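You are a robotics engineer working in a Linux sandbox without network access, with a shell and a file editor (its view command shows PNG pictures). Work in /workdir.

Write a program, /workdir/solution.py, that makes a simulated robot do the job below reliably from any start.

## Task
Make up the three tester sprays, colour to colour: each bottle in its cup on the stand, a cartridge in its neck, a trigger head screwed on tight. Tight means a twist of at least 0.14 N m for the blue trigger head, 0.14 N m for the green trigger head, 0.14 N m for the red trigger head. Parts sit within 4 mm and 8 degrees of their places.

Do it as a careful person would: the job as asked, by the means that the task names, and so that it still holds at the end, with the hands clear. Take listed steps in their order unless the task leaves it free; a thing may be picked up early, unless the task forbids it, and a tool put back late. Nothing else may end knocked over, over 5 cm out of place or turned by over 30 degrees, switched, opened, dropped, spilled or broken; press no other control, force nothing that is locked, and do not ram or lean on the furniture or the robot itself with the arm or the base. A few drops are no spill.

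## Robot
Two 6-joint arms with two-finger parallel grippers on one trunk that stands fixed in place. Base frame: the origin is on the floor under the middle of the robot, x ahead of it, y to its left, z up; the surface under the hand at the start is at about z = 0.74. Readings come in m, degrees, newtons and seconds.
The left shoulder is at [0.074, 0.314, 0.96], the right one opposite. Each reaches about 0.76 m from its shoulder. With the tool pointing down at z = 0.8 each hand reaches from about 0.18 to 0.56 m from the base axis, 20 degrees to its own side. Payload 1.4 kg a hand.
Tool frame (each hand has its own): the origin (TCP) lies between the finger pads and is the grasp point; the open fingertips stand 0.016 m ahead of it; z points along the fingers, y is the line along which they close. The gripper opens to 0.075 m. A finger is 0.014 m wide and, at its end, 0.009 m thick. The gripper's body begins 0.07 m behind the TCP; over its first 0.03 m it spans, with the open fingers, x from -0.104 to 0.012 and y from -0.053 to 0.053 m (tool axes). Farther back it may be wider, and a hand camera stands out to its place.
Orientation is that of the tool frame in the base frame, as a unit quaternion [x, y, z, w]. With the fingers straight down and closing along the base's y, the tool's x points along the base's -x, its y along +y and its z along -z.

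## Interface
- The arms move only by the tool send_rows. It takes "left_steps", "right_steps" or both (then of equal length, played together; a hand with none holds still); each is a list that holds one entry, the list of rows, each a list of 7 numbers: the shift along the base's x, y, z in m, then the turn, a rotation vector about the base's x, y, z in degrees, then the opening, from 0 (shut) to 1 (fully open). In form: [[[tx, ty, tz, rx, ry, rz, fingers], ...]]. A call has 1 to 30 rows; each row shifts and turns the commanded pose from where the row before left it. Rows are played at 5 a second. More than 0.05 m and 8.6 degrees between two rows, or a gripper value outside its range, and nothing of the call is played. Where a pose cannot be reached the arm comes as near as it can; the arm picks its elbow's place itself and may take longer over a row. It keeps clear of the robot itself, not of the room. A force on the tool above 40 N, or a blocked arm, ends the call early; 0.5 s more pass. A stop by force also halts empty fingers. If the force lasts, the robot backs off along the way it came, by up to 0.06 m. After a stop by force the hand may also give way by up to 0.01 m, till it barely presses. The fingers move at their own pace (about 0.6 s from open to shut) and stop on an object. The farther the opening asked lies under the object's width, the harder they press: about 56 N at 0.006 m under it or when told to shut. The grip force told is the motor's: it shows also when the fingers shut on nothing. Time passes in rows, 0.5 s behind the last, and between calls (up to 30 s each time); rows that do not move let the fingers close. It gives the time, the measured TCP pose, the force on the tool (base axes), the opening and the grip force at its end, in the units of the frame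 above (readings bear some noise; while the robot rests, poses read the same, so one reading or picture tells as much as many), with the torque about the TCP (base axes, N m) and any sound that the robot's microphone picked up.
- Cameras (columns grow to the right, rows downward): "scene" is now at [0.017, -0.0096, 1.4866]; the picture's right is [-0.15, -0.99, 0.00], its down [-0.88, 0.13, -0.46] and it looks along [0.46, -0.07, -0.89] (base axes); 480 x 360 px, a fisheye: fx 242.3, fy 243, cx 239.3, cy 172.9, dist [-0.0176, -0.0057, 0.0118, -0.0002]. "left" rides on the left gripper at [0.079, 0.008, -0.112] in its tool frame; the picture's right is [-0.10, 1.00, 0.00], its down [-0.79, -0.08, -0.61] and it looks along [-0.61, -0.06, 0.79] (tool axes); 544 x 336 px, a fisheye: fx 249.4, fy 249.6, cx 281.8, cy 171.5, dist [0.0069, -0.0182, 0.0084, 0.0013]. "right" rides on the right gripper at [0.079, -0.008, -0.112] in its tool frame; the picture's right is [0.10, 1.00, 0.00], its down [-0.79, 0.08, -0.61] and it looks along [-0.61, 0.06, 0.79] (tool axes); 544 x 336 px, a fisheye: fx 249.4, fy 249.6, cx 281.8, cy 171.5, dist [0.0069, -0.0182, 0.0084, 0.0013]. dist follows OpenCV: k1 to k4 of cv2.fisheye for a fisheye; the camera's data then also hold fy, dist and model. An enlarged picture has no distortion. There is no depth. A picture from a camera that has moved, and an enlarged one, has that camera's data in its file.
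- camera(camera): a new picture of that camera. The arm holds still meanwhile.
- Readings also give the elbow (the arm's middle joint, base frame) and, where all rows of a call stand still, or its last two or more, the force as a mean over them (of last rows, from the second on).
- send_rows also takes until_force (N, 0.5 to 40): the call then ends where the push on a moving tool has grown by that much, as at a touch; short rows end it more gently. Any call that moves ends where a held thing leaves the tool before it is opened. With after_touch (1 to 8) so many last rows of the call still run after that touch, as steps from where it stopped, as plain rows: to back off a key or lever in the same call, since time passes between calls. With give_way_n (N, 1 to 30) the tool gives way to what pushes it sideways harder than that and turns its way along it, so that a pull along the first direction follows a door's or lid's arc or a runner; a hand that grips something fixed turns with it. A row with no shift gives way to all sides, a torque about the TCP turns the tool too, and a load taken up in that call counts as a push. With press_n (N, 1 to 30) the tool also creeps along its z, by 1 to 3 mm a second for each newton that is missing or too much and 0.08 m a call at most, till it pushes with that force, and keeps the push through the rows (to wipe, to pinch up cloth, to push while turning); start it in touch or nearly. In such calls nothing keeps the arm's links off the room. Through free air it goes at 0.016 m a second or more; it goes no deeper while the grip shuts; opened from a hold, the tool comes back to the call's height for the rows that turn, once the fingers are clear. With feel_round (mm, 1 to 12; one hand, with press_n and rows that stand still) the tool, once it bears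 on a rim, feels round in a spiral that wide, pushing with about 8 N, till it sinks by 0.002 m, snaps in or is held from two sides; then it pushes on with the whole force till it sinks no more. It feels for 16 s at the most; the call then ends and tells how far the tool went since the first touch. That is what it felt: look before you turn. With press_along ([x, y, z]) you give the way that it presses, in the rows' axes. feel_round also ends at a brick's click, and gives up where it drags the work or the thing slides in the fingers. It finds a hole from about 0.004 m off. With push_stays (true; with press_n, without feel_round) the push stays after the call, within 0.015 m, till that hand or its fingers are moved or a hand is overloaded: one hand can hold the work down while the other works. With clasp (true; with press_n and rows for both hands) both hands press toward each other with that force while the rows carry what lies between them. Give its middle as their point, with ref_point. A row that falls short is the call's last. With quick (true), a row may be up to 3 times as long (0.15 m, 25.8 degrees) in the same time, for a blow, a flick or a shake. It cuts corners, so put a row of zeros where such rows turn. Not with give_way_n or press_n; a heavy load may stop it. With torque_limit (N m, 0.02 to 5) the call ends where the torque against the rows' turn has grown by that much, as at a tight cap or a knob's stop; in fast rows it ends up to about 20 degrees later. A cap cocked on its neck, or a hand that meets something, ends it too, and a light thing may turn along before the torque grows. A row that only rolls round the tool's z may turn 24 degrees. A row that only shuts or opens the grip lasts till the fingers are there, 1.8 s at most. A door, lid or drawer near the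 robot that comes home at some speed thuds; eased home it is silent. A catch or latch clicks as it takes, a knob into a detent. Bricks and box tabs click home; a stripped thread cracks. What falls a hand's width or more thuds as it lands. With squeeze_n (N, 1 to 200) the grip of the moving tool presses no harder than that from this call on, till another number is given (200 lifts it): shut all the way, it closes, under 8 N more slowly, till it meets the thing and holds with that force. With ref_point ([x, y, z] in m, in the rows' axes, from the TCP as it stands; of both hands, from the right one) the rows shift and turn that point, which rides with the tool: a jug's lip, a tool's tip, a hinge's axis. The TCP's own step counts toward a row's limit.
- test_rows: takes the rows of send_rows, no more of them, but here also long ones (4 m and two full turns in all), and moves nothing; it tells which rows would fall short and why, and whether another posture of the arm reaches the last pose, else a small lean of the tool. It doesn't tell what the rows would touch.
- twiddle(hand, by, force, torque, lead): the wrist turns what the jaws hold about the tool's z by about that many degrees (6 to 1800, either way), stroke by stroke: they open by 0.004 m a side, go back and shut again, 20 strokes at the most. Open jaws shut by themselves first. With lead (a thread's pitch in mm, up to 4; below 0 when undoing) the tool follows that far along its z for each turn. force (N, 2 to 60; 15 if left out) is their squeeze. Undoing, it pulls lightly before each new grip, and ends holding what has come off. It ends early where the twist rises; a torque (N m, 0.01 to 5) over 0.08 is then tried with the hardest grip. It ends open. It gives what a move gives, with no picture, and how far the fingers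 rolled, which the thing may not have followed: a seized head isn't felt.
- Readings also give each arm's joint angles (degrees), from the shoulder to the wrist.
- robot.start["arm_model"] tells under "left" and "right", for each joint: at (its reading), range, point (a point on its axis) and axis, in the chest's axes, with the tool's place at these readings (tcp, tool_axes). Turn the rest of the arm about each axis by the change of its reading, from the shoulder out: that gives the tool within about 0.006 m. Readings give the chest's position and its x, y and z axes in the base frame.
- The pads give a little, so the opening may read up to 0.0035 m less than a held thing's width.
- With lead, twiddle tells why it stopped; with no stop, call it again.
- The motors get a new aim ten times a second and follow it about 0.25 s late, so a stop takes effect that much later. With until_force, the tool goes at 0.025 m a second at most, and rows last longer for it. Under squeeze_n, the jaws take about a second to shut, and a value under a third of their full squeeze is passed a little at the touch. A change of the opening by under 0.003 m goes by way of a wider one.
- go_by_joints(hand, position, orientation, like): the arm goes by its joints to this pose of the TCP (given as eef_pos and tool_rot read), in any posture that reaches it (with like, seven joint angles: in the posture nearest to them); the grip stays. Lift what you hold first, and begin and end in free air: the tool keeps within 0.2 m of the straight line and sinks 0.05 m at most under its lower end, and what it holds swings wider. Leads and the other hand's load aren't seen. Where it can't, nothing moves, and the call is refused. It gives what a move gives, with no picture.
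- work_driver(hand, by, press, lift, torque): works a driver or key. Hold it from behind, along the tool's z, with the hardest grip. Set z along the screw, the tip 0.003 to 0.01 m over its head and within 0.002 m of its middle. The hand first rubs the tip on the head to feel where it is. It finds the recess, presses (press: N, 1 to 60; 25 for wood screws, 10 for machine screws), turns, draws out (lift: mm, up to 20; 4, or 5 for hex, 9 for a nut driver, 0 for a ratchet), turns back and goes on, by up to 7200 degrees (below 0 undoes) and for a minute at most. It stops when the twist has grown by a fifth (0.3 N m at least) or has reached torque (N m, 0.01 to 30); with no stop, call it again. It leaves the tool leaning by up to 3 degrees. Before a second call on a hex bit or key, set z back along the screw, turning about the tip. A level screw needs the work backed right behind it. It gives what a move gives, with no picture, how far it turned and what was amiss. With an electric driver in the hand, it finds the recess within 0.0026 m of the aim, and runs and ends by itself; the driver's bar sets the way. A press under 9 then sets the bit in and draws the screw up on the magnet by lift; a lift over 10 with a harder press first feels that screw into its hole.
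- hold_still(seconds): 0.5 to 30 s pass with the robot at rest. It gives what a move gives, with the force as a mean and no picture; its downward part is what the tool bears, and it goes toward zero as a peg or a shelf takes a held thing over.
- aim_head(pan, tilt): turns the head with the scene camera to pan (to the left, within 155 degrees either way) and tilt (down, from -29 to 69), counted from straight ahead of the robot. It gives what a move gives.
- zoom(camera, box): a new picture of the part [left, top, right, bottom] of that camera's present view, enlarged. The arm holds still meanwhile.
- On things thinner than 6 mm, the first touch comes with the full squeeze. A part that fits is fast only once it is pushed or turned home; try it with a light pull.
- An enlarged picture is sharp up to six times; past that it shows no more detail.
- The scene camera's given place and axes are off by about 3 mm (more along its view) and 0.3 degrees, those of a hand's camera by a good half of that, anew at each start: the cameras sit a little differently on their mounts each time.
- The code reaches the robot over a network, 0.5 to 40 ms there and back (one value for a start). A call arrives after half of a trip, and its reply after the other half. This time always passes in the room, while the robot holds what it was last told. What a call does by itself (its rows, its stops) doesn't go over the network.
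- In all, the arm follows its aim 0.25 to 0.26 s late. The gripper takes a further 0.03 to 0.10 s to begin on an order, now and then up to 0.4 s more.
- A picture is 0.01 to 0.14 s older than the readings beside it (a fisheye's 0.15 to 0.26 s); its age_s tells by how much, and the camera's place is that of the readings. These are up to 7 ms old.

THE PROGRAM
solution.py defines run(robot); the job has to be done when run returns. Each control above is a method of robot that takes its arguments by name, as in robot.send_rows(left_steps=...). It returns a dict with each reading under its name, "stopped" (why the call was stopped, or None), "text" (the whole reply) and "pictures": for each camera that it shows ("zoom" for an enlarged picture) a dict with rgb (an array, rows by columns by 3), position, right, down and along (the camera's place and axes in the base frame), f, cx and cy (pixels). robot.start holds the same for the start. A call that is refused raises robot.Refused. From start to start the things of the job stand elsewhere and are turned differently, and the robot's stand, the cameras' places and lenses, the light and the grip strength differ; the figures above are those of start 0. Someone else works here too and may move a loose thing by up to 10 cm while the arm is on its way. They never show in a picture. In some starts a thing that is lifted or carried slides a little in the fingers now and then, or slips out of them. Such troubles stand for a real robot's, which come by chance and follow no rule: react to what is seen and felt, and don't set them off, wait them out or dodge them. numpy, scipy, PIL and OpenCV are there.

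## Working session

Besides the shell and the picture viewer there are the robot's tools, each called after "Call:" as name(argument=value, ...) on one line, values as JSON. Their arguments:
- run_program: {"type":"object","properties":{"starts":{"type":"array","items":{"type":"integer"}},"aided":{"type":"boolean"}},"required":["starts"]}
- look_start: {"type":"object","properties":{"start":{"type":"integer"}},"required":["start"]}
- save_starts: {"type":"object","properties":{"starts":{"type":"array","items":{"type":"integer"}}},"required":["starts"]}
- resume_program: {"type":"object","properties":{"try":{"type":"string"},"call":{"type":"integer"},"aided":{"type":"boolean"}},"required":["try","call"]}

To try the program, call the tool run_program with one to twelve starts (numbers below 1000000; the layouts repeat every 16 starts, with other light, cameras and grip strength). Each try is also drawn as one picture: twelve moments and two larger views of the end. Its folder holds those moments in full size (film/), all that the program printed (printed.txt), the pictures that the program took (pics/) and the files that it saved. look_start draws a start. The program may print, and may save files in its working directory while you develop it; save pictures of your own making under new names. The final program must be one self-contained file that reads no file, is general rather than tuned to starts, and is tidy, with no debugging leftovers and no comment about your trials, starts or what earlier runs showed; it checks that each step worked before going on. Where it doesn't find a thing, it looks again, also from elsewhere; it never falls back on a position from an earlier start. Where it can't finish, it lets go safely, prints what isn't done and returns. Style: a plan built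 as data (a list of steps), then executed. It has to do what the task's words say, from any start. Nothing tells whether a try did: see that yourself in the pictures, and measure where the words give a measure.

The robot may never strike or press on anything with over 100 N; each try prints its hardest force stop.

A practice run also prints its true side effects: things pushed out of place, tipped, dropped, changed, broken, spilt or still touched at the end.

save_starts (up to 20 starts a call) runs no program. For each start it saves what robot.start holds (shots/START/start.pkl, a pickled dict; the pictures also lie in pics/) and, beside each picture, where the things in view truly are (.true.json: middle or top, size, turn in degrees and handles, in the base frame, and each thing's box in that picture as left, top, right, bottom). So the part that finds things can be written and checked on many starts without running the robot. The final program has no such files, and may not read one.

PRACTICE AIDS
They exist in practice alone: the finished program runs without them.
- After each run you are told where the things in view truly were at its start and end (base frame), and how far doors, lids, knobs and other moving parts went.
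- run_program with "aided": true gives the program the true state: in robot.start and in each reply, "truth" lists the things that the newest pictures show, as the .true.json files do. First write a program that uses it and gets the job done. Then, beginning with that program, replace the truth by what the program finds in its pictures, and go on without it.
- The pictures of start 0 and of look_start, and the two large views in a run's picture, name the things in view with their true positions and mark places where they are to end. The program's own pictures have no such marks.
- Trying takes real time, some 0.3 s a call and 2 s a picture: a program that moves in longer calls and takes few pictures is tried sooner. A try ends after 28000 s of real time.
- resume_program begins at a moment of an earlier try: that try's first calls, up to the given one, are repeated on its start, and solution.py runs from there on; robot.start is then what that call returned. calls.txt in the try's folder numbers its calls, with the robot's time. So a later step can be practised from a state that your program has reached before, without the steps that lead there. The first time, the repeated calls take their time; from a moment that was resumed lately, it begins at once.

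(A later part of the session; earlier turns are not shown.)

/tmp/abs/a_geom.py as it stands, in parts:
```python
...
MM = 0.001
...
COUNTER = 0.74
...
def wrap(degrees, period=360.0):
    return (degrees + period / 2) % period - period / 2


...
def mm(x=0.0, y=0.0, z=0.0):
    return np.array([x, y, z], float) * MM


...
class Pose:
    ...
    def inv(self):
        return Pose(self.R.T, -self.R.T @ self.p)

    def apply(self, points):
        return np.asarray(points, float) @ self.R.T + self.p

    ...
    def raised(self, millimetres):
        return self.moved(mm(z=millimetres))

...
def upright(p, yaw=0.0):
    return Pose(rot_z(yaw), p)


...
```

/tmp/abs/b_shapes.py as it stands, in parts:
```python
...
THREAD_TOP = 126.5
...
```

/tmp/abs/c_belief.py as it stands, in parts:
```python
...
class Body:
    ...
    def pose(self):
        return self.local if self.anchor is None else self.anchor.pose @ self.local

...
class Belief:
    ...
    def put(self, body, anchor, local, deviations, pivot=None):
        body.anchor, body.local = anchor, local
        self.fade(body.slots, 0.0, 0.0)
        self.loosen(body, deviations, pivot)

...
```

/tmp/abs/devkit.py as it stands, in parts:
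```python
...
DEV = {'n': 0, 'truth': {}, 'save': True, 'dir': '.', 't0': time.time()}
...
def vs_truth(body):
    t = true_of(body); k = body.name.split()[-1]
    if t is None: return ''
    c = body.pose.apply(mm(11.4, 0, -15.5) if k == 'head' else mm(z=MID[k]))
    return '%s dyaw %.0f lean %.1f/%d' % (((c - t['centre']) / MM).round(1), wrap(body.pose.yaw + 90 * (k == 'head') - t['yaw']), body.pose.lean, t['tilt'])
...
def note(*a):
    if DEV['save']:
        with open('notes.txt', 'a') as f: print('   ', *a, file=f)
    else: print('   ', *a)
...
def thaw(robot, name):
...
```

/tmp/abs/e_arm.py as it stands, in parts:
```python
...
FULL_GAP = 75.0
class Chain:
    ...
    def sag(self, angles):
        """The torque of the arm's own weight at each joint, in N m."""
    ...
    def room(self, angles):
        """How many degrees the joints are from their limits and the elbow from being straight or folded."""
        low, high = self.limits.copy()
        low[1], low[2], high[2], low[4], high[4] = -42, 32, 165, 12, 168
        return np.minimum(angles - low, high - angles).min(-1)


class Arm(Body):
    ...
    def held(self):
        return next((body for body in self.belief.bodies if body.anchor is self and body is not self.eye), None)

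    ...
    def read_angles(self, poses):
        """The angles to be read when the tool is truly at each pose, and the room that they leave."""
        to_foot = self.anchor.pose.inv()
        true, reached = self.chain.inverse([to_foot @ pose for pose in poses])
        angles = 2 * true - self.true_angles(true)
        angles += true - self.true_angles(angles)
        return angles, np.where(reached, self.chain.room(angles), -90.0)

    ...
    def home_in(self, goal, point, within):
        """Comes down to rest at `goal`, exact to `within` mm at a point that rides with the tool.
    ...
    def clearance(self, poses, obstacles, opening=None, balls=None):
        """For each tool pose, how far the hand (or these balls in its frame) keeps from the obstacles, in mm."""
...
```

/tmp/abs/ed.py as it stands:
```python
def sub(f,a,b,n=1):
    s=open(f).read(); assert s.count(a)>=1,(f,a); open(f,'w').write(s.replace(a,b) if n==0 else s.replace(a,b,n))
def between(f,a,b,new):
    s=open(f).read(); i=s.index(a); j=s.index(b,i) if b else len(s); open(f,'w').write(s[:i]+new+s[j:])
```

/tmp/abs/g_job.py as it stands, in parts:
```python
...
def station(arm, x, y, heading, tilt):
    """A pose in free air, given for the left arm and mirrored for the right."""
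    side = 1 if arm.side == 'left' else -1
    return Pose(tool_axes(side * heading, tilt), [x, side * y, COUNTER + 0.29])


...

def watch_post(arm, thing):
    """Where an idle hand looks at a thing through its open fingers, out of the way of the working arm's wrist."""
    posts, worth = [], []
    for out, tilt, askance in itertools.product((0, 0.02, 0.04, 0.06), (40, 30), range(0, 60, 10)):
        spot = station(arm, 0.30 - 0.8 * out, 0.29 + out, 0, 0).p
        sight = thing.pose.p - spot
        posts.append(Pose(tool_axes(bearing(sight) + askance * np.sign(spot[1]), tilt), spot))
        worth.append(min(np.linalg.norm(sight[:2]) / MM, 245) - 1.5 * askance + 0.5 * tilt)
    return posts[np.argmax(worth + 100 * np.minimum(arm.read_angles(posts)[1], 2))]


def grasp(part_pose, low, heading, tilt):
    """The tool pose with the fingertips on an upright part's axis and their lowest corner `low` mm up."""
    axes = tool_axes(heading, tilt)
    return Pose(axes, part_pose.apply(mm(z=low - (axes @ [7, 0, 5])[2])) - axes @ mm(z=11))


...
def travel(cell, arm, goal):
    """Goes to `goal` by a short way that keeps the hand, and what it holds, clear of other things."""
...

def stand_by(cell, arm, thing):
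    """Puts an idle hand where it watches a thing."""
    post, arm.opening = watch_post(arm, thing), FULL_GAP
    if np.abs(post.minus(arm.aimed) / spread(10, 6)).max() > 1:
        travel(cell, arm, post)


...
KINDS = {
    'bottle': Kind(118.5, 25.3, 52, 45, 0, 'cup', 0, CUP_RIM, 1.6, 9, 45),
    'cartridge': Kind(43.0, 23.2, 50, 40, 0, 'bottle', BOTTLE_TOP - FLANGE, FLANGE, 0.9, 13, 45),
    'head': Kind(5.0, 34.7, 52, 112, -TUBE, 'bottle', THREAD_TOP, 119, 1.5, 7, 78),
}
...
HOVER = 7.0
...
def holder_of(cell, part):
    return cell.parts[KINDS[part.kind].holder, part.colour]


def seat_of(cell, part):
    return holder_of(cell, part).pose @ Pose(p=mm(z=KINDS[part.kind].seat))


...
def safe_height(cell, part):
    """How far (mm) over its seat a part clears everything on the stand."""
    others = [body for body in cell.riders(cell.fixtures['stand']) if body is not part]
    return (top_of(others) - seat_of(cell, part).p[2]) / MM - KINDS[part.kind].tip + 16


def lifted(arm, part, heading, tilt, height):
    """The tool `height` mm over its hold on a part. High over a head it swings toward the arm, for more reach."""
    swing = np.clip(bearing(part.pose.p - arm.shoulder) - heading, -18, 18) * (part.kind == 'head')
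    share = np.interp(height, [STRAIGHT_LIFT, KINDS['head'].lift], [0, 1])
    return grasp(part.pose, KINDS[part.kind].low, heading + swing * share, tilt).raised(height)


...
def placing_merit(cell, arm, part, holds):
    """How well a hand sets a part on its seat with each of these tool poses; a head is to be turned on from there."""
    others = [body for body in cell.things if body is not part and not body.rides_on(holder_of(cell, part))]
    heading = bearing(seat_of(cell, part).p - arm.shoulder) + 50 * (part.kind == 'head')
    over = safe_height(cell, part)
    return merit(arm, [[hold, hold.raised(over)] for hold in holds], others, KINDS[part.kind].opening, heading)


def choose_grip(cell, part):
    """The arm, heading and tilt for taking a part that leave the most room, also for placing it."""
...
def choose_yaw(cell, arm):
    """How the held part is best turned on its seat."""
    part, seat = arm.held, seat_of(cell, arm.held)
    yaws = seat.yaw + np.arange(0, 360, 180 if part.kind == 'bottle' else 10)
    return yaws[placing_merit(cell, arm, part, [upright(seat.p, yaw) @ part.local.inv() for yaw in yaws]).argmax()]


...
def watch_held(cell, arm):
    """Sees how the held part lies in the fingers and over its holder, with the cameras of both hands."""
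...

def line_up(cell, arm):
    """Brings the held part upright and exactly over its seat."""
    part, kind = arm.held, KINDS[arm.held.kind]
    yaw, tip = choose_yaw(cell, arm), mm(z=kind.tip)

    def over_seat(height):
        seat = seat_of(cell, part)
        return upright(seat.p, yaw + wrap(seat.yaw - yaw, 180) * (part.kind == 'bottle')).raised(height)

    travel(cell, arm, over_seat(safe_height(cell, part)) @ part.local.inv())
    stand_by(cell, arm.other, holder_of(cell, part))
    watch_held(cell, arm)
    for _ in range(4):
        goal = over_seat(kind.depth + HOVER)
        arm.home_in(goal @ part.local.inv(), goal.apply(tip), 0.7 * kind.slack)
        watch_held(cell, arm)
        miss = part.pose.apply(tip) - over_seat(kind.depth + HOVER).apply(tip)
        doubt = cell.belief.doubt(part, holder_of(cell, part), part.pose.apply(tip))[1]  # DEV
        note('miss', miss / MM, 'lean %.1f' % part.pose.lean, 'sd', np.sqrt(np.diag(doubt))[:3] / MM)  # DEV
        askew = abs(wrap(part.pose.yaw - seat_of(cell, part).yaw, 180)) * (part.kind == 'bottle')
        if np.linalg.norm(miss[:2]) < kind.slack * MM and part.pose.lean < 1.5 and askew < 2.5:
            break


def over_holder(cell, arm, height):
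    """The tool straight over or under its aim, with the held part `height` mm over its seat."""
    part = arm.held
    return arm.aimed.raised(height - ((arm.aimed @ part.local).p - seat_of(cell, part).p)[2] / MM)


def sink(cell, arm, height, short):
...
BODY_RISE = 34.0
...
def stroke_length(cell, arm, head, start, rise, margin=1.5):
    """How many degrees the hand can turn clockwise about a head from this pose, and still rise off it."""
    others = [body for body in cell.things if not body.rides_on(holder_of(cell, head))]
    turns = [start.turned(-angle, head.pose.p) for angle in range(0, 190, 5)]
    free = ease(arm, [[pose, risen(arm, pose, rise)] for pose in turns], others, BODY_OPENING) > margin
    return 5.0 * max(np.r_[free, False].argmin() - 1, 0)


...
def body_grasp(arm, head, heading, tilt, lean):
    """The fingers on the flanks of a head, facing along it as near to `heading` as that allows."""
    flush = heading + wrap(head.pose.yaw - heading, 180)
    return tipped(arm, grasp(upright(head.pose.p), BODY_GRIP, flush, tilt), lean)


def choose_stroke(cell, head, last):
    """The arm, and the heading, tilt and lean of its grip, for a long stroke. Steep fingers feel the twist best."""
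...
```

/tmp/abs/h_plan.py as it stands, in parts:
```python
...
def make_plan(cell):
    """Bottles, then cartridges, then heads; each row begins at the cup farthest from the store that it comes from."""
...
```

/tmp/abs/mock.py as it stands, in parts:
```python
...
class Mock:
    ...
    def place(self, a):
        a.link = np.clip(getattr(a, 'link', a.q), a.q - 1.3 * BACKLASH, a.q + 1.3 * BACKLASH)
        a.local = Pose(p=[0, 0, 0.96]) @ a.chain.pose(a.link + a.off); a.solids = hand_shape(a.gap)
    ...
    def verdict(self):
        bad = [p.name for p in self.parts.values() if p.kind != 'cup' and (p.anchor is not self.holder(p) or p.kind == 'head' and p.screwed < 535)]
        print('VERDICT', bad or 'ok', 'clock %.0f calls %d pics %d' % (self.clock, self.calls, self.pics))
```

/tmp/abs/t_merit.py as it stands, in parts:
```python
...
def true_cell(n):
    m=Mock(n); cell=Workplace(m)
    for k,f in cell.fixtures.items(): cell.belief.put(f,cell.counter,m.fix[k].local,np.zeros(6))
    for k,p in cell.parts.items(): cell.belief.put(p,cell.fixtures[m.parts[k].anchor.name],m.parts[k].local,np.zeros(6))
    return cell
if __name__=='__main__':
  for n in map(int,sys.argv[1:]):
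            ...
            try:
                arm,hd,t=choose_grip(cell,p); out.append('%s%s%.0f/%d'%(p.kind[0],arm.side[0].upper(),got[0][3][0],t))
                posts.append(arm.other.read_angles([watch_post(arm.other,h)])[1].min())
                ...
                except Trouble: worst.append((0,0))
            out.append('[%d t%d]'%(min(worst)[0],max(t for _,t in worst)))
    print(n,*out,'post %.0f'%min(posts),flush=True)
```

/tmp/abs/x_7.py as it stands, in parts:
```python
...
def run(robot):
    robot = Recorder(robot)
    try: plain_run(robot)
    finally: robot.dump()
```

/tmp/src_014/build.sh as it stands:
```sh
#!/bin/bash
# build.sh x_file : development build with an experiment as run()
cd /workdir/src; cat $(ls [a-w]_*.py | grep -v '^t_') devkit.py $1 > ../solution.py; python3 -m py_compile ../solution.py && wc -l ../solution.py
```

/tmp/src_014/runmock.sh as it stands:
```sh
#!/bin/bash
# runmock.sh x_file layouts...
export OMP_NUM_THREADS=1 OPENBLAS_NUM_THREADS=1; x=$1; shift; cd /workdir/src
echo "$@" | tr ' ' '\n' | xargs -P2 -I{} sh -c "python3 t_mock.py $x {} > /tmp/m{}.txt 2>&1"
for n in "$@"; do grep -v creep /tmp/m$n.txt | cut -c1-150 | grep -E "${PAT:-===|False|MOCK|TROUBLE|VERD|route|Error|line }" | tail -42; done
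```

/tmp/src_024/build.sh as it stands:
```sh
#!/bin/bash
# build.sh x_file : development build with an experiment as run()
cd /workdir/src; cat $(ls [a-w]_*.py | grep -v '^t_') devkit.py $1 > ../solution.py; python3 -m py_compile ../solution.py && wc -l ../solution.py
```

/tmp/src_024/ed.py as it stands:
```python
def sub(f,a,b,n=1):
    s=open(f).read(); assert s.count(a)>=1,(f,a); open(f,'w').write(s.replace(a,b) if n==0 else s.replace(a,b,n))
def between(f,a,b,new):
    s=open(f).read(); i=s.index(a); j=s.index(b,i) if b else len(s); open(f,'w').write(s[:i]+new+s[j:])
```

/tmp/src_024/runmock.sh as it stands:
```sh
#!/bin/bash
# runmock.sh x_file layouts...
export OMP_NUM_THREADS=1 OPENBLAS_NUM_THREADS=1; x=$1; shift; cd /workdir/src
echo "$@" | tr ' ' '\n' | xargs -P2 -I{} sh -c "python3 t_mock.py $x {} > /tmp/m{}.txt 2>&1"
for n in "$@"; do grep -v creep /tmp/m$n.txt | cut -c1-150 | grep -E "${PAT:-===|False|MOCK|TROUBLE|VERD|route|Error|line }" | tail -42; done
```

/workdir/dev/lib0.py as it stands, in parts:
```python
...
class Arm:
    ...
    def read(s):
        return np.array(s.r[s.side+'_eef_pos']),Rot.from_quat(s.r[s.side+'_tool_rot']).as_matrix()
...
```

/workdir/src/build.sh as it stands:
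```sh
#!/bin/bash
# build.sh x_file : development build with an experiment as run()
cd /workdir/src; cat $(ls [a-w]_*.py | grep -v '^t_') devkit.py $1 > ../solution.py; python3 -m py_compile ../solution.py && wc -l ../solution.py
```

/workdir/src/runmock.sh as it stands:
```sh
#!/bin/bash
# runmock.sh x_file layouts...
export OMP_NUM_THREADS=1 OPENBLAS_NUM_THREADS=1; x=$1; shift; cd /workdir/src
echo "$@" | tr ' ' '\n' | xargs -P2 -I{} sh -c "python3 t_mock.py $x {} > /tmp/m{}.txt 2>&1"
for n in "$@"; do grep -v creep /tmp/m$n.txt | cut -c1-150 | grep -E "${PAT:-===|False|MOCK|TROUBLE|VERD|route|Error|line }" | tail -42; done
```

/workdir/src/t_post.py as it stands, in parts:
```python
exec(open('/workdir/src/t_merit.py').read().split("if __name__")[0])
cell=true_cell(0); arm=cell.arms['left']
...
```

View /tmp/m.png

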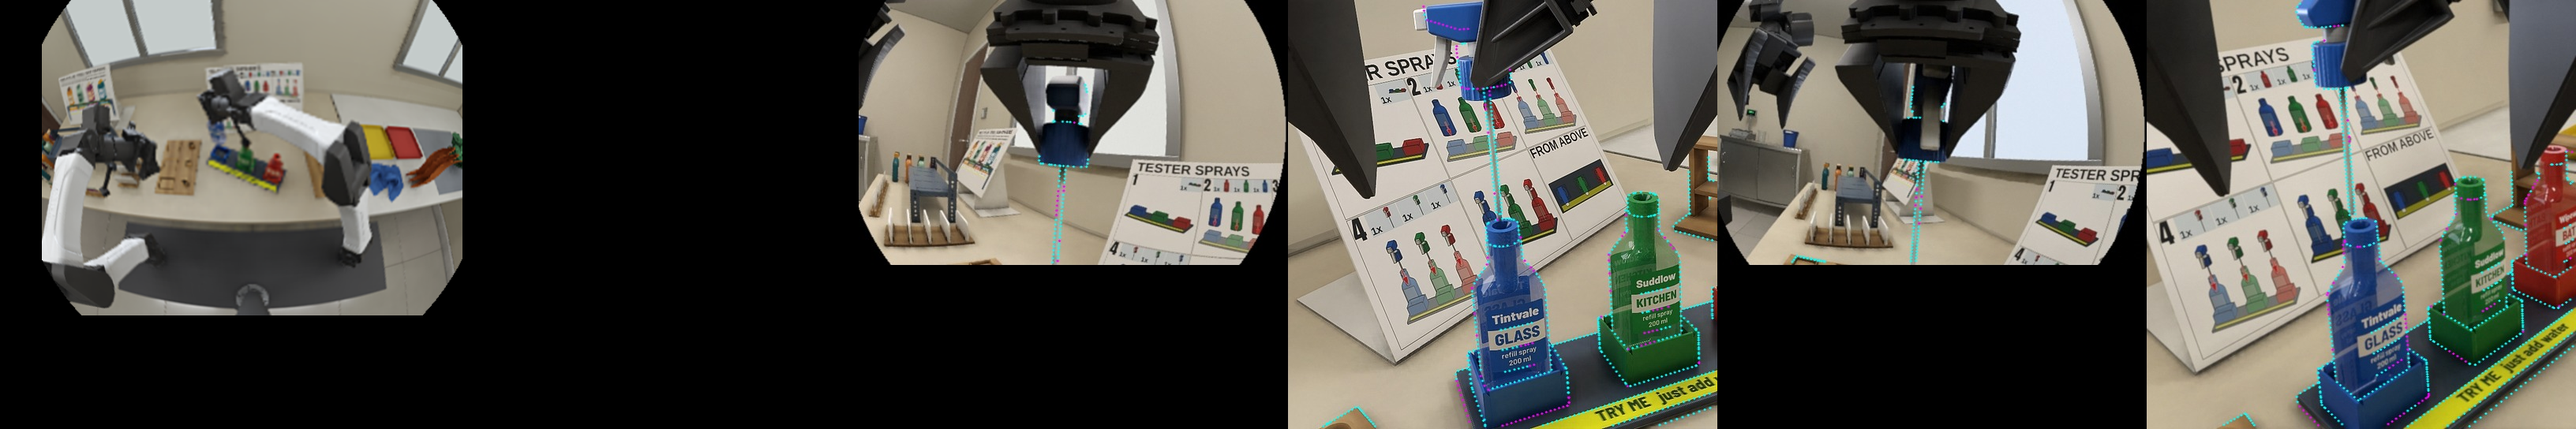

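```bash
cd /workdir/runs && python3 - <<'EOF'
import glob,re,numpy as np,collections
S=collections.defaultdict(list); N=collections.defaultdict(list)
for f in glob.glob('02[45]_*/notes.txt'):
    for blk in open(f).read().split('STEP ')[1:]:
        w=blk.split()
        if w[1]!='transfer': continue
        m=re.findall(r'miss .* sd \[(.*)\]',blk)
        if m: s=np.array(m[-1].split(),float); S[w[3],w[2]].append(np.hypot(*s[:2])); N[w[3],w[2]].append((len(m),len(re.findall(r'sink ',blk))))
for k,v in S.items(): print(k,np.percentile(v,[10,50,90,100]).round(2),'looks',np.bincount([n for n,_ in N[k]]),'sinks',np.bincount([n for _,n in N[k]]))
EOF
grep -h "sink -1.5" 02[45]_*/notes.txt | sed -E 's/.*-1.5 \[ *([-0-9.]+) +([-0-9.]+) +([-0-9.]+).*/\3/' | sort -g | tail -30 | tr '\n' ' '
```

```text
('bottle', 'red') [0.37 0.44 0.51 0.54] looks [ 0  4 16  4] sinks [ 0  0 24]
('bottle', 'green') [0.35 0.39 0.5  0.59] looks [ 0  2 18  4] sinks [ 0  0 24]
('bottle', 'blue') [0.36 0.4  0.51 0.66] looks [ 0  6 14  4] sinks [ 0  0 24]
('cartridge', 'red') [0.5  0.58 0.73 0.8 ] looks [ 0  5 12  2  5] sinks [ 0  0 23  0  1]
('cartridge', 'green') [0.5  0.59 0.69 0.72] looks [ 0  4 12  5  3] sinks [ 0  0 23  0  1]
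('cartridge', 'blue') [0.52 0.58 0.76 0.83] looks [ 0  7 10  4  3] sinks [ 0  0 24]
('head', 'blue') [0.83 1.09 1.6  4.33] looks [ 0  3 15  5  0  0  1] sinks [ 0  0 22  1  0  0  0  0  0  0  0  0  0  0  0  0  0  1]
('head', 'green') [0.55 0.6  0.67 0.88] looks [ 0  2 21  1] sinks [ 0  0 24]
('head', 'red') [0.51 0.64 0.71 1.1 ] looks [ 0  7 13  0  1] sinks [ 0  0 21]
3.08 3.08 3.57 3.6 3.61 3.65 3.74 3.79 3.81 3.87 4.56 4.58 4.92 5.17 6.01 6.3 7.02 8.6 8.88 9.2 9.31 9.99 9.99 10.04 10.04 10.91 16.92 17.68 36.1 38.1 
```

```bash
cd /workdir/src && python3 - <<'EOF'
from ed import *
sub('g_job.py','def watch_post(arm, thing):','def watch_post(arm, thing, ahead=False):')
sub('g_job.py','''        spot = station(arm, 0.30 - 0.8 * out, 0.29 + out, 0, 0).p
''','''        spot = station(arm, 0.30 - 0.8 * out + 0.14 * ahead, 0.29 + out + 0.05 * ahead, 0, 0).p
''')
sub('g_job.py','''def stand_by(cell, arm, thing):
    """Puts an idle hand where it watches a thing."""
    post, arm.opening = watch_post(arm, thing), FULL_GAP''','''def stand_by(cell, arm, thing, ahead=False):
    """Puts an idle hand where it watches a thing: near the robot, or farther `ahead` for another line of sight."""
    post, arm.opening = watch_post(arm, thing, ahead), FULL_GAP''')
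between('g_job.py','def line_up','def over_holder','''def line_up(cell, arm):
    """Brings the held part upright and exactly over its seat. Where one side's view leaves doubt, it adds another."""
    part, kind, holder = arm.held, KINDS[arm.held.kind], holder_of(cell, arm.held)
    yaw, tip, ahead = choose_yaw(cell, arm), mm(z=kind.tip), False

    def over_seat(height):
        seat = seat_of(cell, part)
        return upright(seat.p, yaw + wrap(seat.yaw - yaw, 180) * (part.kind == 'bottle')).raised(height)

    travel(cell, arm, over_seat(safe_height(cell, part)) @ part.local.inv())
    stand_by(cell, arm.other, holder)
    watch_held(cell, arm)
    for _ in range(4):
        goal = over_seat(kind.depth + HOVER)
        arm.home_in(goal @ part.local.inv(), goal.apply(tip), 0.7 * kind.slack)
        watch_held(cell, arm)
        if np.trace(cell.belief.doubt(part, holder, part.pose.apply(tip))[1][:2, :2]) > MM ** 2:
            note('AHEAD', (part.pose.apply(tip) - over_seat(kind.depth + HOVER).apply(tip)) / MM, np.sqrt(np.diag(cell.belief.doubt(part, holder, part.pose.apply(tip))[1]))[:3] / MM, vs_truth(part), vs_truth(holder))  # DEV
            ahead = not ahead
            stand_by(cell, arm.other, holder, ahead)
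            watch_held(cell, arm)
        miss = part.pose.apply(tip) - over_seat(kind.depth + HOVER).apply(tip)
        doubt = cell.belief.doubt(part, holder, part.pose.apply(tip))[1]  # DEV
        note('miss', miss / MM, 'lean %.1f' % part.pose.lean, vs_truth(part), vs_truth(holder), 'sd', np.sqrt(np.diag(doubt))[:3] / MM)  # DEV
        askew = abs(wrap(part.pose.yaw - holder.pose.yaw, 180)) * (part.kind == 'bottle')
        if np.linalg.norm(miss[:2]) < kind.slack * MM and part.pose.lean < 1.5 and askew < 2.5:
            break


''')
sub('g_job.py',"119, 1.5, 7, 78)","119, 1.5, 15, 78)")
EOF
cat > t_rand.py <<'EOF'
exec(open('/workdir/src/t_merit.py').read().split("if __name__")[0])
errs=[]
for f in sorted(glob.glob('/workdir/runs/02[45]_*/cell08.pkl')):
    c=thaw(None,f); errs.append({s:a.errors.copy()*[[1],[1],[0]] for s,a in c.arms.items()})
if sys.argv[1]=='errs':
    for s in ('left','right'): E=np.array([e[s] for e in errs]); print(s,E.mean(0)[:2],E.std(0)[:2],sep='\n')
    sys.exit()
def layout(seed,wide=1.0):
    g=np.random.default_rng(seed); u=lambda:np.clip(g.uniform(-1.4,1.4),-1,1)*wide
    return {'stand':upright([0.443+0.023*u(),0.02+0.027*u(),COUNTER],-90+25*u()),'board':upright([0.455+0.015*u(),0.315,COUNTER],-90+10*u()),'rack':upright([0.449+0.014*u(),-0.268+0.033*u(),COUNTER],-90+23*u())},errs[g.integers(len(errs))]
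if __name__=='__main__':
  for seed in range(int(sys.argv[1]),int(sys.argv[2])):
    cell=true_cell(seed%16); L,E=layout(seed); out=[]
    for k,f in cell.fixtures.items(): f.local=L[k]
    for s,a in cell.arms.items(): a.state=E[s]
    for step in make_plan(cell):
        p=step.part; h=holder_of(cell,p)
        if step.act is transfer:
            got=[]; note=lambda *a: got.append(a)
            try: arm,hd,t=choose_grip(cell,p); out.append('%s%s%.0f/%d'%(p.kind[0],arm.side[0].upper(),got[0][3][0],t))
            except Trouble as e: out.append('FAIL '+p.name)
            cell.belief.put(p,h,upright(mm(z=KINDS[p.kind].seat)),np.zeros(6))
        elif os.environ.get('STROKES'):
            worst=[]
            for yaw in range(0,180,20):
                p.local=upright(mm(z=THREAD_TOP-4),yaw); p.screwed=490
                try:
                    a,hd,t,l=choose_stroke(cell,p,None); worst.append((stroke_length(cell,a,p,body_grasp(a,p,hd,t,l),BODY_RISE),t))
                except Trouble: worst.append((0,0))
            out.append('[%d t%d]'%(min(worst)[0],max(t for _,t in worst)))
    print(seed,*['%s%.0f'%((L[k].p[:2]/MM).round().astype(int),L[k].yaw) for k in ('stand','rack')],*out,flush=True)
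EOF
export OMP_NUM_THREADS=1; python3 t_rand.py errs; (timeout 500 python3 t_rand.py 0 20 > /tmp/r0.txt &  timeout 500 python3 t_rand.py 20 40 > /tmp/r1.txt; wait); cat /tmp/r0.txt /tmp/r1.txt
```

```text
left
[[-0.03  0.38  0.02 -0.18  0.19  0.55]
 [ 0.    0.01  0.06 -0.03  0.63  0.  ]]
[[0.38 0.37 0.29 2.67 1.28 2.01]
 [0.   0.02 0.06 0.4  0.2  0.01]]
right
[[ 0.04 -0.26  1.29 -0.68 -0.01 -0.8 ]
 [ 0.    0.05  0.05  0.05  0.24 -0.  ]]
[[0.39 0.69 1.73 2.56 1.11 2.83]
 [0.   0.04 0.05 0.27 0.23 0.  ]]
0 [452   3]-115 [ 463 -258]-75 bL23/30 bL23/40 bL24/35 cL23/35 cL24/30 cL24/25 hR10/55 hR10/40 hR21/35
1 [444  47]-115 [ 446 -238]-96 bL24/25 bL23/35 bL23/35 cL24/25 cL24/25 cL19/35 hR11/60 hR16/45 hR21/35
2 [428   5]-68 [ 458 -297]-113 bL21/45 bL22/35 bL23/25 cL22/45 cL20/35 cL24/25 hR16/45 hR20/45 hR21/45
3 [420   0]-69 [ 446 -270]-112 bL21/45 bL22/35 bL23/30 cL22/45 cL24/25 cL24/25 hR17/40 hR20/45 hR21/45
4 [466  21]-65 [ 444 -240]-111 bL21/45 bL22/40 bL23/30 cL21/50 cL23/30 cL24/25 hR20/50 hR20/50 hR21/50
5 [463  43]-89 [ 444 -276]-113 bL22/40 bL23/35 bL23/30 cL23/40 cL24/25 cL24/25 hR15/60 hR20/50 hR22/40
6 [445   8]-99 [ 454 -252]-101 bL23/35 bL23/35 bL24/30 cL23/40 cL24/25 cL24/25 hR15/55 hR19/45 hR21/40
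7 [451  47]-71 [ 463 -301]-69 bL21/40 bL22/35 bL23/25 cL18/45 cL24/25 cL24/25 hR15/50 hR20/50 hR21/50
8 [432  47]-103 [ 445 -274]-98 bL24/25 bL24/30 bL24/25 cL15/30 cL24/25 cL24/25 hR9/55 hR16/45 hR21/35
9 [466   4]-83 [ 463 -235]-67 bL22/45 bL22/40 bL23/30 cL9/45 cL24/30 cL24/25 hR8/50 hR17/45 hR21/45
10 [466  -2]-67 [ 435 -251]-68 bL21/50 bL22/40 bL23/25 cL21/50 cL23/30 cL24/25 hR17/45 hR18/55 hR20/50
11 [420  20]-83 [ 463 -301]-113 bL22/35 bL22/35 bL23/30 cL4/35 cL24/25 cL24/25 hR16/50 hR20/45 hR21/45
12 [427  47]-112 [ 438 -252]-113 bL24/25 bL23/30 bL24/30 cL24/25 cL24/25 cL21/25 hR19/60 hR20/45 hR22/35
13 [466  47]-68 [ 463 -257]-113 bL21/45 bL22/35 bL23/25 cL14/45 cL24/25 cL24/25 hR19/55 hR20/55 hR21/50
14 [464   9]-76 [ 451 -244]-76 bL21/45 bL22/40 bL23/30 cL20/45 cL24/30 cL24/25 hR-0/50 hL14/60 hR20/45
15 [455  44]-101 [ 435 -248]-100 bL23/30 bL23/35 bL24/30 cL23/35 cL24/25 cL8/40 hR15/60 hR18/50 hR21/40
16 [447  15]-115 [ 435 -235]-67 bL23/30 bL23/35 bL23/35 cL23/35 cL24/25 cL24/25 hL12/60 hL13/55 hR21/35
17 [465  -6]-86 [ 445 -275]-83 bL21/45 bL22/40 bL23/30 cL22/50 cL24/30 cL24/25 hR3/50 hR14/45 hR21/40
18 [437  36]-105 [ 452 -255]-85 bL23/30 bL23/35 bL24/30 cL24/30 cL24/25 cL15/45 hR4/55 hR11/45 hR21/40
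19 [438  47]-106 [ 458 -242]-88 bL23/25 bL23/30 bL24/30 cL24/30 cL24/25 cL9/35 hR8/60 hR15/45 hR21/35
20 [429  17]-115 [ 435 -301]-67 bL23/25 bL23/35 bL23/35 cL24/30 cL24/25 cL20/25 hR19/60 hR20/40 hR22/35
21 [461  28]-75 [ 463 -275]-113 bL21/45 bL22/35 bL23/30 cL5/40 cL24/25 cL24/25 hR16/50 hR20/50 hR21/45
22 [434  -3]-115 [ 463 -236]-68 bL23/30 bL23/35 bL23/35 cL23/35 cL24/30 cL23/35 hR10/55 hR12/45 hR21/35
23 [455  31]-115 [ 463 -296]-108 bL23/30 bL23/35 bL24/35 cL24/30 cL24/25 cL24/25 hR15/60 hR20/50 hR22/35
24 [432  13]-85 [ 452 -235]-113 bL22/40 bL23/35 bL23/30 cL9/35 cL24/25 cL24/25 hR20/50 hR21/45 hR22/40
25 [421  -7]-110 [ 437 -235]-72 bL23/30 bL23/35 bL23/30 cL23/35 cL24/25 cL23/25 hR11/50 hR13/35 hR21/35
26 [442   0]-115 [ 451 -256]-111 bL23/30 bL23/35 bL24/35 cL23/35 cL24/30 cL23/30 hR19/55 hR20/40 hR22/35
27 [456   6]-115 [ 460 -301]-109 bL23/30 bL23/40 bL24/35 cL23/35 cL24/30 cL24/25 hR15/55 hR20/45 hR22/35
28 [466  47]-71 [ 442 -235]-67 bL21/40 bL22/35 bL23/30 cL2/60 cL24/25 cL24/25 hL12/60 hR18/50 hR20/50
29 [420  20]-89 [ 435 -278]-98 bL22/35 bL23/35 bL23/30 cL19/40 cL24/25 cL24/25 hR10/50 hR16/45 hR21/40
30 [426  15]-115 [ 463 -284]-113 bL24/25 bL23/35 bL24/30 cL24/30 cL24/25 cL23/25 hR15/55 hR20/45 hR22/35
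31 [466  -7]-78 [ 435 -301]-111 bL21/50 bL22/40 bL23/30 cL7/55 cL24/30 cL24/25 hR16/50 hR20/45 hR21/45
32 [421  25]-99 [ 463 -235]-79 bL23/30 bL23/30 bL24/25 cL21/35 cL24/25 cL24/25 hR7/50 hR12/40 hR21/35
33 [439  25]-65 [ 443 -244]-87 bL21/45 bL22/35 bL23/25 cL22/45 cL19/40 cL24/25 hR12/45 hR16/45 hR20/45
34 [420  47]-108 [ 460 -235]-67 bL24/25 bL23/30 bL24/30 cL24/25 cL24/25 cL24/25 hR10/55 hL10/60 hL21/60
35 [433  17]-65 [ 435 -272]-67 bL21/45 bL22/35 bL23/30 cL22/45 cL24/25 cL24/25 hR12/45 hR19/60 hR21/45
36 [422  12]-65 [ 449 -265]-67 bL21/40 bL22/35 bL23/25 cL22/45 cL23/25 cL24/25 hR4/50 hR19/45 hR21/45
37 [456  32]-115 [ 447 -235]-113 bL23/30 bL23/35 bL23/35 cL24/30 cL24/25 cL22/35 hR18/60 hR20/50 hR22/35
38 [442   1]-75 [ 435 -237]-90 bL22/45 bL22/35 bL23/25 cL21/45 cL23/25 cL24/25 hR12/45 hR16/45 hR21/45
39 [443  23]-115 [ 460 -300]-107 bL23/30 bL23/35 bL23/35 cL24/30 cL24/25 cL23/30 hR15/60 hR20/45 hR22/35
```

```bash
cd /workdir/src && cat > t_rand2.py <<'EOF'
import sys; args=sys.argv[1:]; sys.argv[1:]=['x']
exec(open('/workdir/src/t_rand.py').read().split("if __name__")[0])
for seed in map(int,args):
    cell=true_cell(seed%16); L,E=layout(seed); print(seed,*['%s%.0f'%((L[k].p[:2]/MM).round().astype(int),L[k].yaw) for k in L])
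    for k,f in cell.fixtures.items(): f.local=L[k]
    for s,a in cell.arms.items(): a.state=E[s]
    for step in make_plan(cell):
        p=step.part; h=holder_of(cell,p); kind=KINDS[p.kind]
        if step.act is not transfer: continue
        got=[]; note=lambda *a: got.append(a)
        if p.kind!='bottle':
          arm,hd,t=choose_grip(cell,p)
          if got[0][3][0]<10:
            others=[b for b in cell.things if b not in (p,p.anchor)]
            poses=[lifted(arm,p,hd,t,kind.lift*s) for s in (0,.4,1)]; q,room=arm.read_angles(poses)
            pl=[placing_merit(cell,arm,p,[grasp(seat_of(cell,p),kind.low,x,tt) for x in np.arange(-100,101,10.)]).max() for tt in (t,t-4)]
            print('  ',p.name,p.pose.p,arm.side,'hd %.0f t %d'%(hd,t),'room',room.round(),'clear',arm.clearance(poses,others,kind.opening).round(),'q',q[room.argmin()].round(),'place',np.round(pl))
        cell.belief.put(p,h,upright(mm(z=kind.seat)),np.zeros(6))
EOF
OMP_NUM_THREADS=1 python3 t_rand2.py 11 14 17 18 21 28 36 9
```

```text
Traceback (most recent call last):
  File "/workdir/src/t_rand2.py", line 2, in <module>
    exec(open('/workdir/src/t_rand.py').read().split("if __name__")[0])
    ~~~~^^^^^^^^^^^^^^^^^^^^^^^^^^^^^^^^^^^^^^^^^^^^^^^^^^^^^^^^^^^^^^^
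  File "<string>", line 1
    exec(open('/workdir/src/t_merit.py').read().split("
                                                      ^
SyntaxError: unterminated string literal (detected at line 1)
```

```bash
cd /workdir/src && sed -i "2s/.*/exec(open('\/workdir\/src\/t_rand.py').read().rsplit('if __name__',1)[0])/" t_rand2.py && OMP_NUM_THREADS=1 python3 t_rand2.py 11 14 17 18 21 28 36 9
```

```text
11 [420  20]-83 [440 315]-100 [ 463 -301]-113
   red cartridge [0.43 0.27 0.75] left hd 20 t 35 room [34. 35. 37.] clear [ 2. 14. 19.] q [ 10.  17. 131.   1. 107.  25.] place [18. 15.]
14 [464   9]-76 [470 315]-86 [ 451 -244]-76
   blue head [ 0.54 -0.22  0.85] right hd 90 t 50 room [10.  2. 20.] clear [ 4. 26. 57.] q [ -4.  52.  47.  86.  39. -94.] place [17. 17.]
17 [465  -6]-86 [449 315]-98 [ 445 -275]-83
   blue head [ 0.53 -0.26  0.85] right hd 88 t 50 room [12.  3. 22.] clear [ 9. 26. 57.] q [ -9.  53.  46.  85.  40. -99.] place [17. 17.]
18 [437  36]-105 [440 315]-80 [ 452 -255]-85
   blue head [ 0.54 -0.25  0.85] right hd -71 t 55 room [16.  8. 27.] clear [ 6. 25. 57.] q [ 20.  49.  55.  80. 144.  91.] place [17. 12.]
21 [461  28]-75 [440 315]-86 [ 463 -275]-113
   red cartridge [0.44 0.27 0.75] left hd -100 t 40 room [5. 5. 5.] clear [ 5. 12. 16.] q [  -6.   37.   88.   69.   54. -113.] place [18.  9.]
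28 [466  47]-71 [440 315]-100 [ 442 -235]-67
   red cartridge [0.43 0.27 0.75] left hd -40 t 60 room [17. 17. 19.] clear [2. 2. 3.] q [-10.  21. 148. -36.  48. -36.] place [18. 18.]
36 [422  12]-65 [451 315]-85 [ 449 -265]-67
   blue head [ 0.53 -0.23  0.85] right hd -53 t 50 room [32. 32. 41.] clear [ 5. 11. 57.] q [ 20.  36.  87.  39. 136.  65.] place [18. 18.]
9 [466   4]-83 [467 315]-84 [ 463 -235]-67
   red cartridge [0.47 0.27 0.75] left hd 60 t 45 room [33. 33. 33.] clear [7. 7. 7.] q [ 18.  33. 107.  23. 135.  74.] place [18. 18.]
   blue head [ 0.55 -0.2   0.85] right hd -67 t 50 room [16.  7. 27.] clear [11. 15. 57.] q [ 24.  54.  45.  81. 139.  93.] place [17. 16.]
```

```bash
cd /workdir/src && cat > t_mock2.py <<'EOF'
import sys; args=sys.argv[1:]; sys.argv[1:]=['x']
exec(open('/workdir/src/t_rand.py').read().rsplit('if __name__',1)[0])
exec(compile(open('/workdir/src/'+args[0]).read(), args[0], 'exec'))
for seed in map(int,args[1:]):
    print('=== seed',seed); m=Mock(seed%16); L,E=layout(seed)
    for k,f in m.fix.items(): f.local=L[k]
    for s,a in m.arms.items(): a.off=E[s][0]+E[s][1]*a.chain.sag(np.array([0,30,80,50,90,0.])); m.place(a)
    run(m); m.verdict()
EOF
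sed 's/t_mock.py/t_mock2.py/' runmock.sh > runmock2.sh; chmod +x runmock2.sh; ./build.sh x_7.py; PAT='===|False|MOCK|TROUBLE|VERD|Error|line |AHEAD|OWN|route' timeout 2400 ./runmock2.sh x_7.py 1 14 28 39 11 36 17 21
```

```text
1862 ../solution.py
Still running in the background as job /tmp/bash_jobs.1000/c805b00b93eb (pid 3463).
```

```bash
cat /tmp/bash_jobs.1000/c805b00b93eb/stdout
```

```text
1862 ../solution.py
=== seed 1
    route 6 -1
    route 40 -2
    AHEAD [-0.37 -0.75  2.42] [1.58 1.24 0.44]  
    route 3 0
    route 3 1
    route 3 2
    route 3 2
VERDICT ok clock 574 calls 307 pics 114
=== seed 14
   MOCK hand touches rack right -3 at 3
   MOCK hand touches blue head right -18 at 3
   MOCK misses holder red bottle [-6.42 -0.88] at 37
    route 3 0
    AHEAD [-0.33 -0.87 -2.42] [0.65 0.87 0.39]  
    route 4 -1
    route 3 1
VERDICT ok clock 624 calls 338 pics 111
=== seed 28
    route 19 0
    route 3 0
    AHEAD [-0.53 -0.55  0.38] [0.43 1.11 0.34]  
    route 3 2
    route 3 2
VERDICT ok clock 594 calls 313 pics 108
=== seed 39
   MOCK hand touches green head right -4 at 3
    AHEAD [-0.33 -0.43  2.51] [1.75 1.52 0.43]  
    route 3 0
    route 3 2
VERDICT ok clock 580 calls 310 pics 107
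=== seed 11
    route 9 0
    AHEAD [ 0.13 -0.67  2.  ] [0.62 0.96 0.39]  
    route 3 0
    route 4 1
    route 7 0
VERDICT ok clock 535 calls 285 pics 105
=== seed 36
   MOCK hand touches red head right -8 at 3
    route 5 4
    AHEAD [0.05 0.38 0.79] [0.64 1.36 0.42]  
    route 9 0
    route 9 0
    route 3 0
    route 4 0
VERDICT ok clock 535 calls 282 pics 104
=== seed 17
    route 3 0
    AHEAD [-0.39 -0.46  0.4 ] [0.64 0.82 0.39]  
   MOCK hand touches blue head right -4 at 213
    route 9 1
    route 9 1
    route 3 0
    route 9 1
    route 9 1
    route 3 1
VERDICT ok clock 572 calls 308 pics 106
=== seed 21
    AHEAD [ 0.19 -0.22  1.17] [0.68 0.86 0.41]  
    route 3 1
    route 3 1
   MOCK hand touches green head right -4 at 319
VERDICT ok clock 587 calls 312 pics 108
```

```bash
grep -v "creep" /tmp/m14.txt | sed -n '14,62p' | cut -c1-160
```

```text
    look 6 sceneZ+scene [bhea:69 ghea:66 rhea:67] 18s
    try rack [ 446.76 -244.96  740.  ] yaw 104 match 0.84 
    look 7 left [] 20s
    moved by [ 2.82 -2.54 -1.58 -0.11 -1.23  0.14]
    look 8 left [] 22s
    moved by [-0.34  0.1  -0.02  0.03  0.09  0.05]
    look 9 right [] 23s
    moved by [10.1  -2.8  -5.98 -0.98 -2.53  0.04]
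    look 10 right [] 24s
    moved by [-0.64 -0.22 -0.23 -0.06  0.28  0.03]
    STEP 0 transfer red bottle clock 18.7 call 19
    grip red bottle left [ 21.47 -30.    45.  ]
    look 11 left [] 27s
    confirm 0.0 0.0 [('board', 98), ('red bottle', 100)] [0.98]
    part moved by [-1.08  2.49  1.52 -0.14  0.03 -0.07] 
    look 12 left [] 28s
    confirm 0.0 0.0 [('red bottle', 100)] [0.99]
    part moved by [-0.12 -0.05  0.06  0.04 -0.02  0.03] 
    at grip [-0.06  0.5   1.64 -0.   -0.05  0.11]
    gap 25.2 [-0.06  0.5   1.64 -0.   -0.05  0.11] 50.0 
    lift 1 [ 0.02 -0.01 -0.94 -0.02  0.19  0.02] behind 1
    lift 2 [ 0.02 -0.03 -0.24  0.01  0.09  0.02] behind 1
    lift 4 [ 0.05 -0.03 -0.25  0.03  0.06  0.02] behind 1
    look 13 left+rightZ [rbot:100] 31s
    confirm 0.0 0.0 [('stand', 100), ('red bottle', 100)] [1. 1.]
    slid [-0.04  0.09  0.13 -0.37  0.07 -0.35] gap 25.2 
   MOCK misses holder red bottle [-6.42 -0.88] at 37
    look 14 left+rightZ [rbot:100] 33s
    confirm 0.0 0.0 [('stand', 99), ('red bottle', 100)] [1.   0.99]
    slid [-0.    0.01  0.   -0.01  0.01 -0.  ] gap 25.2 
    miss [-0.03 -0.1   1.16] lean 0.5   sd [0.32 0.29 0.25]
    sink 17.7 [-0.45  0.49 -5.92  0.43  0.4  -0.  ] [0, 0, 0] 
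    sink -1.5 [-0.62  0.66 -6.05  0.43  0.4  -0.  ] [0, 0, 0] 
    look 15 left+rightZ [] 34s
    confirm 0.0 0.0 [('red bottle', 100)] [1. 1.]
    seen [-0.14  0.04  0.06] lean 0.1 yaw -0.5 
    STEP 1 transfer green bottle clock 44.5 call 42
    grip green bottle left [ 22.25 -20.    40.  ]
    look 16 left [] 38s
    confirm 0.0 0.0 [('board', 99), ('green bottle', 100)] [1.]
    part moved by [ 0.27  0.71  0.07 -0.02  0.1   0.04] 
    look 17 left [] 38s
    confirm 0.0 0.0 [('green bottle', 100)] [0.99]
    part moved by [-0.43  0.18  0.25 -0.   -0.06 -0.04] 
    at grip [-0.03  0.2   1.43 -0.07  0.01  0.01]
    gap 25.1 [-0.03  0.2   1.43 -0.07  0.01  0.01] 50.0 
    lift 1 [ 0.57  0.33  2.86  0.01 -0.4   0.01] behind -3
    lift 2 [ 0.02  0.23  0.16 -0.07 -0.02  0.01] behind -3
    lift 4 [ 0.03  0.25  0.27 -0.06 -0.06  0.02] behind -3
```

```bash
grep -v "creep" /tmp/m14.txt | sed -n '1,16p' | cut -c1-160; grep -E "head" /tmp/m14.txt | grep -E "confirm|grip|seen" | head -20 | cut -c1-150; cd /workdir/runs; grep -h "try rack" 02[45]*/notes.txt | awk '{print $(NF-2),$NF}' | tr '\n' ';'
```

```text
=== seed 14
   MOCK hand touches rack right -3 at 3
   MOCK hand touches blue head right -18 at 3
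    look 1 sceneZ+scene [] 9s
    try stand [459.68   7.31 740.  ] yaw -76 match 0.95 
    look 2 sceneZ+scene [sta:11] 10s
    try stand [469.74   9.93 740.  ] yaw 104 match 0.49 
    look 3 sceneZ+scene [] 14s
    try board [465.36 312.78 740.  ] yaw -86 match 1.00 
    look 4 sceneZ+scene [bbot:10 gbot:4 bcar:21 gcar:40 rcar:31] 14s
    try board [465.07 311.1  740.  ] yaw 94 match 0.50 
    look 5 sceneZ+scene [] 18s
    try rack [ 446.77 -244.82  740.  ] yaw -76 match 0.99 
    look 6 sceneZ+scene [bhea:69 ghea:66 rhea:67] 18s
    try rack [ 446.76 -244.96  740.  ] yaw 104 match 0.84 
    look 7 left [] 20s
    grip blue head right [ 1.75 89.53 50.  ]
    confirm 0.0 0.0 [('rack', 100), ('blue head', 100)] [0.99]
    confirm 0.0 0.0 [('blue head', 100)] [0.99]
    confirm 0.0 0.0 [('stand', 98), ('blue head', 98)] [1.   0.99]
    confirm 0.0 0.0 [('stand', 98), ('blue head', 98)] [1.   0.99]
    confirm 0.0 0.0 [('stand', 96), ('blue head', 100)] [1.   0.98]
    confirm 0.0 0.0 [('blue head', 100)] [0.98 0.98]
    confirm 0.0 0.0 [('stand', 99), ('blue head', 95)] [0.99]
    confirm 0.0 0.0 [('stand', 97), ('blue head', 100)] [0.98]
    confirm 0.0 0.0 [('stand', 96), ('blue head', 93)] [0.97]
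    confirm 0.0 0.0 [('blue head', 97)] [0.97 0.99]
    grip green head left [ 20.87 -76.45  60.  ]
    confirm 0.0 0.0 [('rack', 100), ('green head', 100)] [1.]
    confirm 0.0 0.0 [('green head', 100)] [1.]
    confirm 0.0 0.0 [('stand', 99), ('green head', 100)] [1.   0.99]
    confirm 0.0 0.0 [('stand', 99), ('green head', 100)] [1. 1.]
    confirm 0.0 0.0 [('green head', 100)] [1.   0.99]
    confirm 0.0 0.0 [('stand', 98), ('green head', 100)] [0.99]
    confirm 0.0 0.0 [('stand', 100), ('green head', 100)] [1.]
    confirm 0.0 0.0 [('stand', 97), ('green head', 96)] [0.99]
-92 0.99;88 0.82;-84 0.98;96 0.84;-84 0.98;-84 0.94;-84 0.94;-84 0.94;-68 0.98;112 0.82;80 0.83;-100 0.97;-87 0.99;93 0.83;95 0.81;-85 0.97;-88 0.98;92 0.83;-100 0.99;80 0.82;-99 0.99;-100 0.99;-100 0.94;-100 0.93;-100 0.92;-84 0.98;96 0.82;-85 0.98;-85 0.93;-85 0.94;-85 0.94;-95 0.99;85 0.83;-79 0.99;101 0.82;-98 0.98;82 0.79;-87 0.99;93 0.84;-95 0.98;85 0.82;-84 0.98;96 0.84;-100 0.98;80 0.81;-84 0.98;96 0.83;-84 0.97;79 0.83;-101 0.98;-97 0.98;83 0.79;-79 0.94;100 0.81;-96 0.95;84 0.79;-88 0.99;92 0.82;-68 0.98;112 0.83;112 0.83;-68 0.97;-100 0.99;80 0.83;
```

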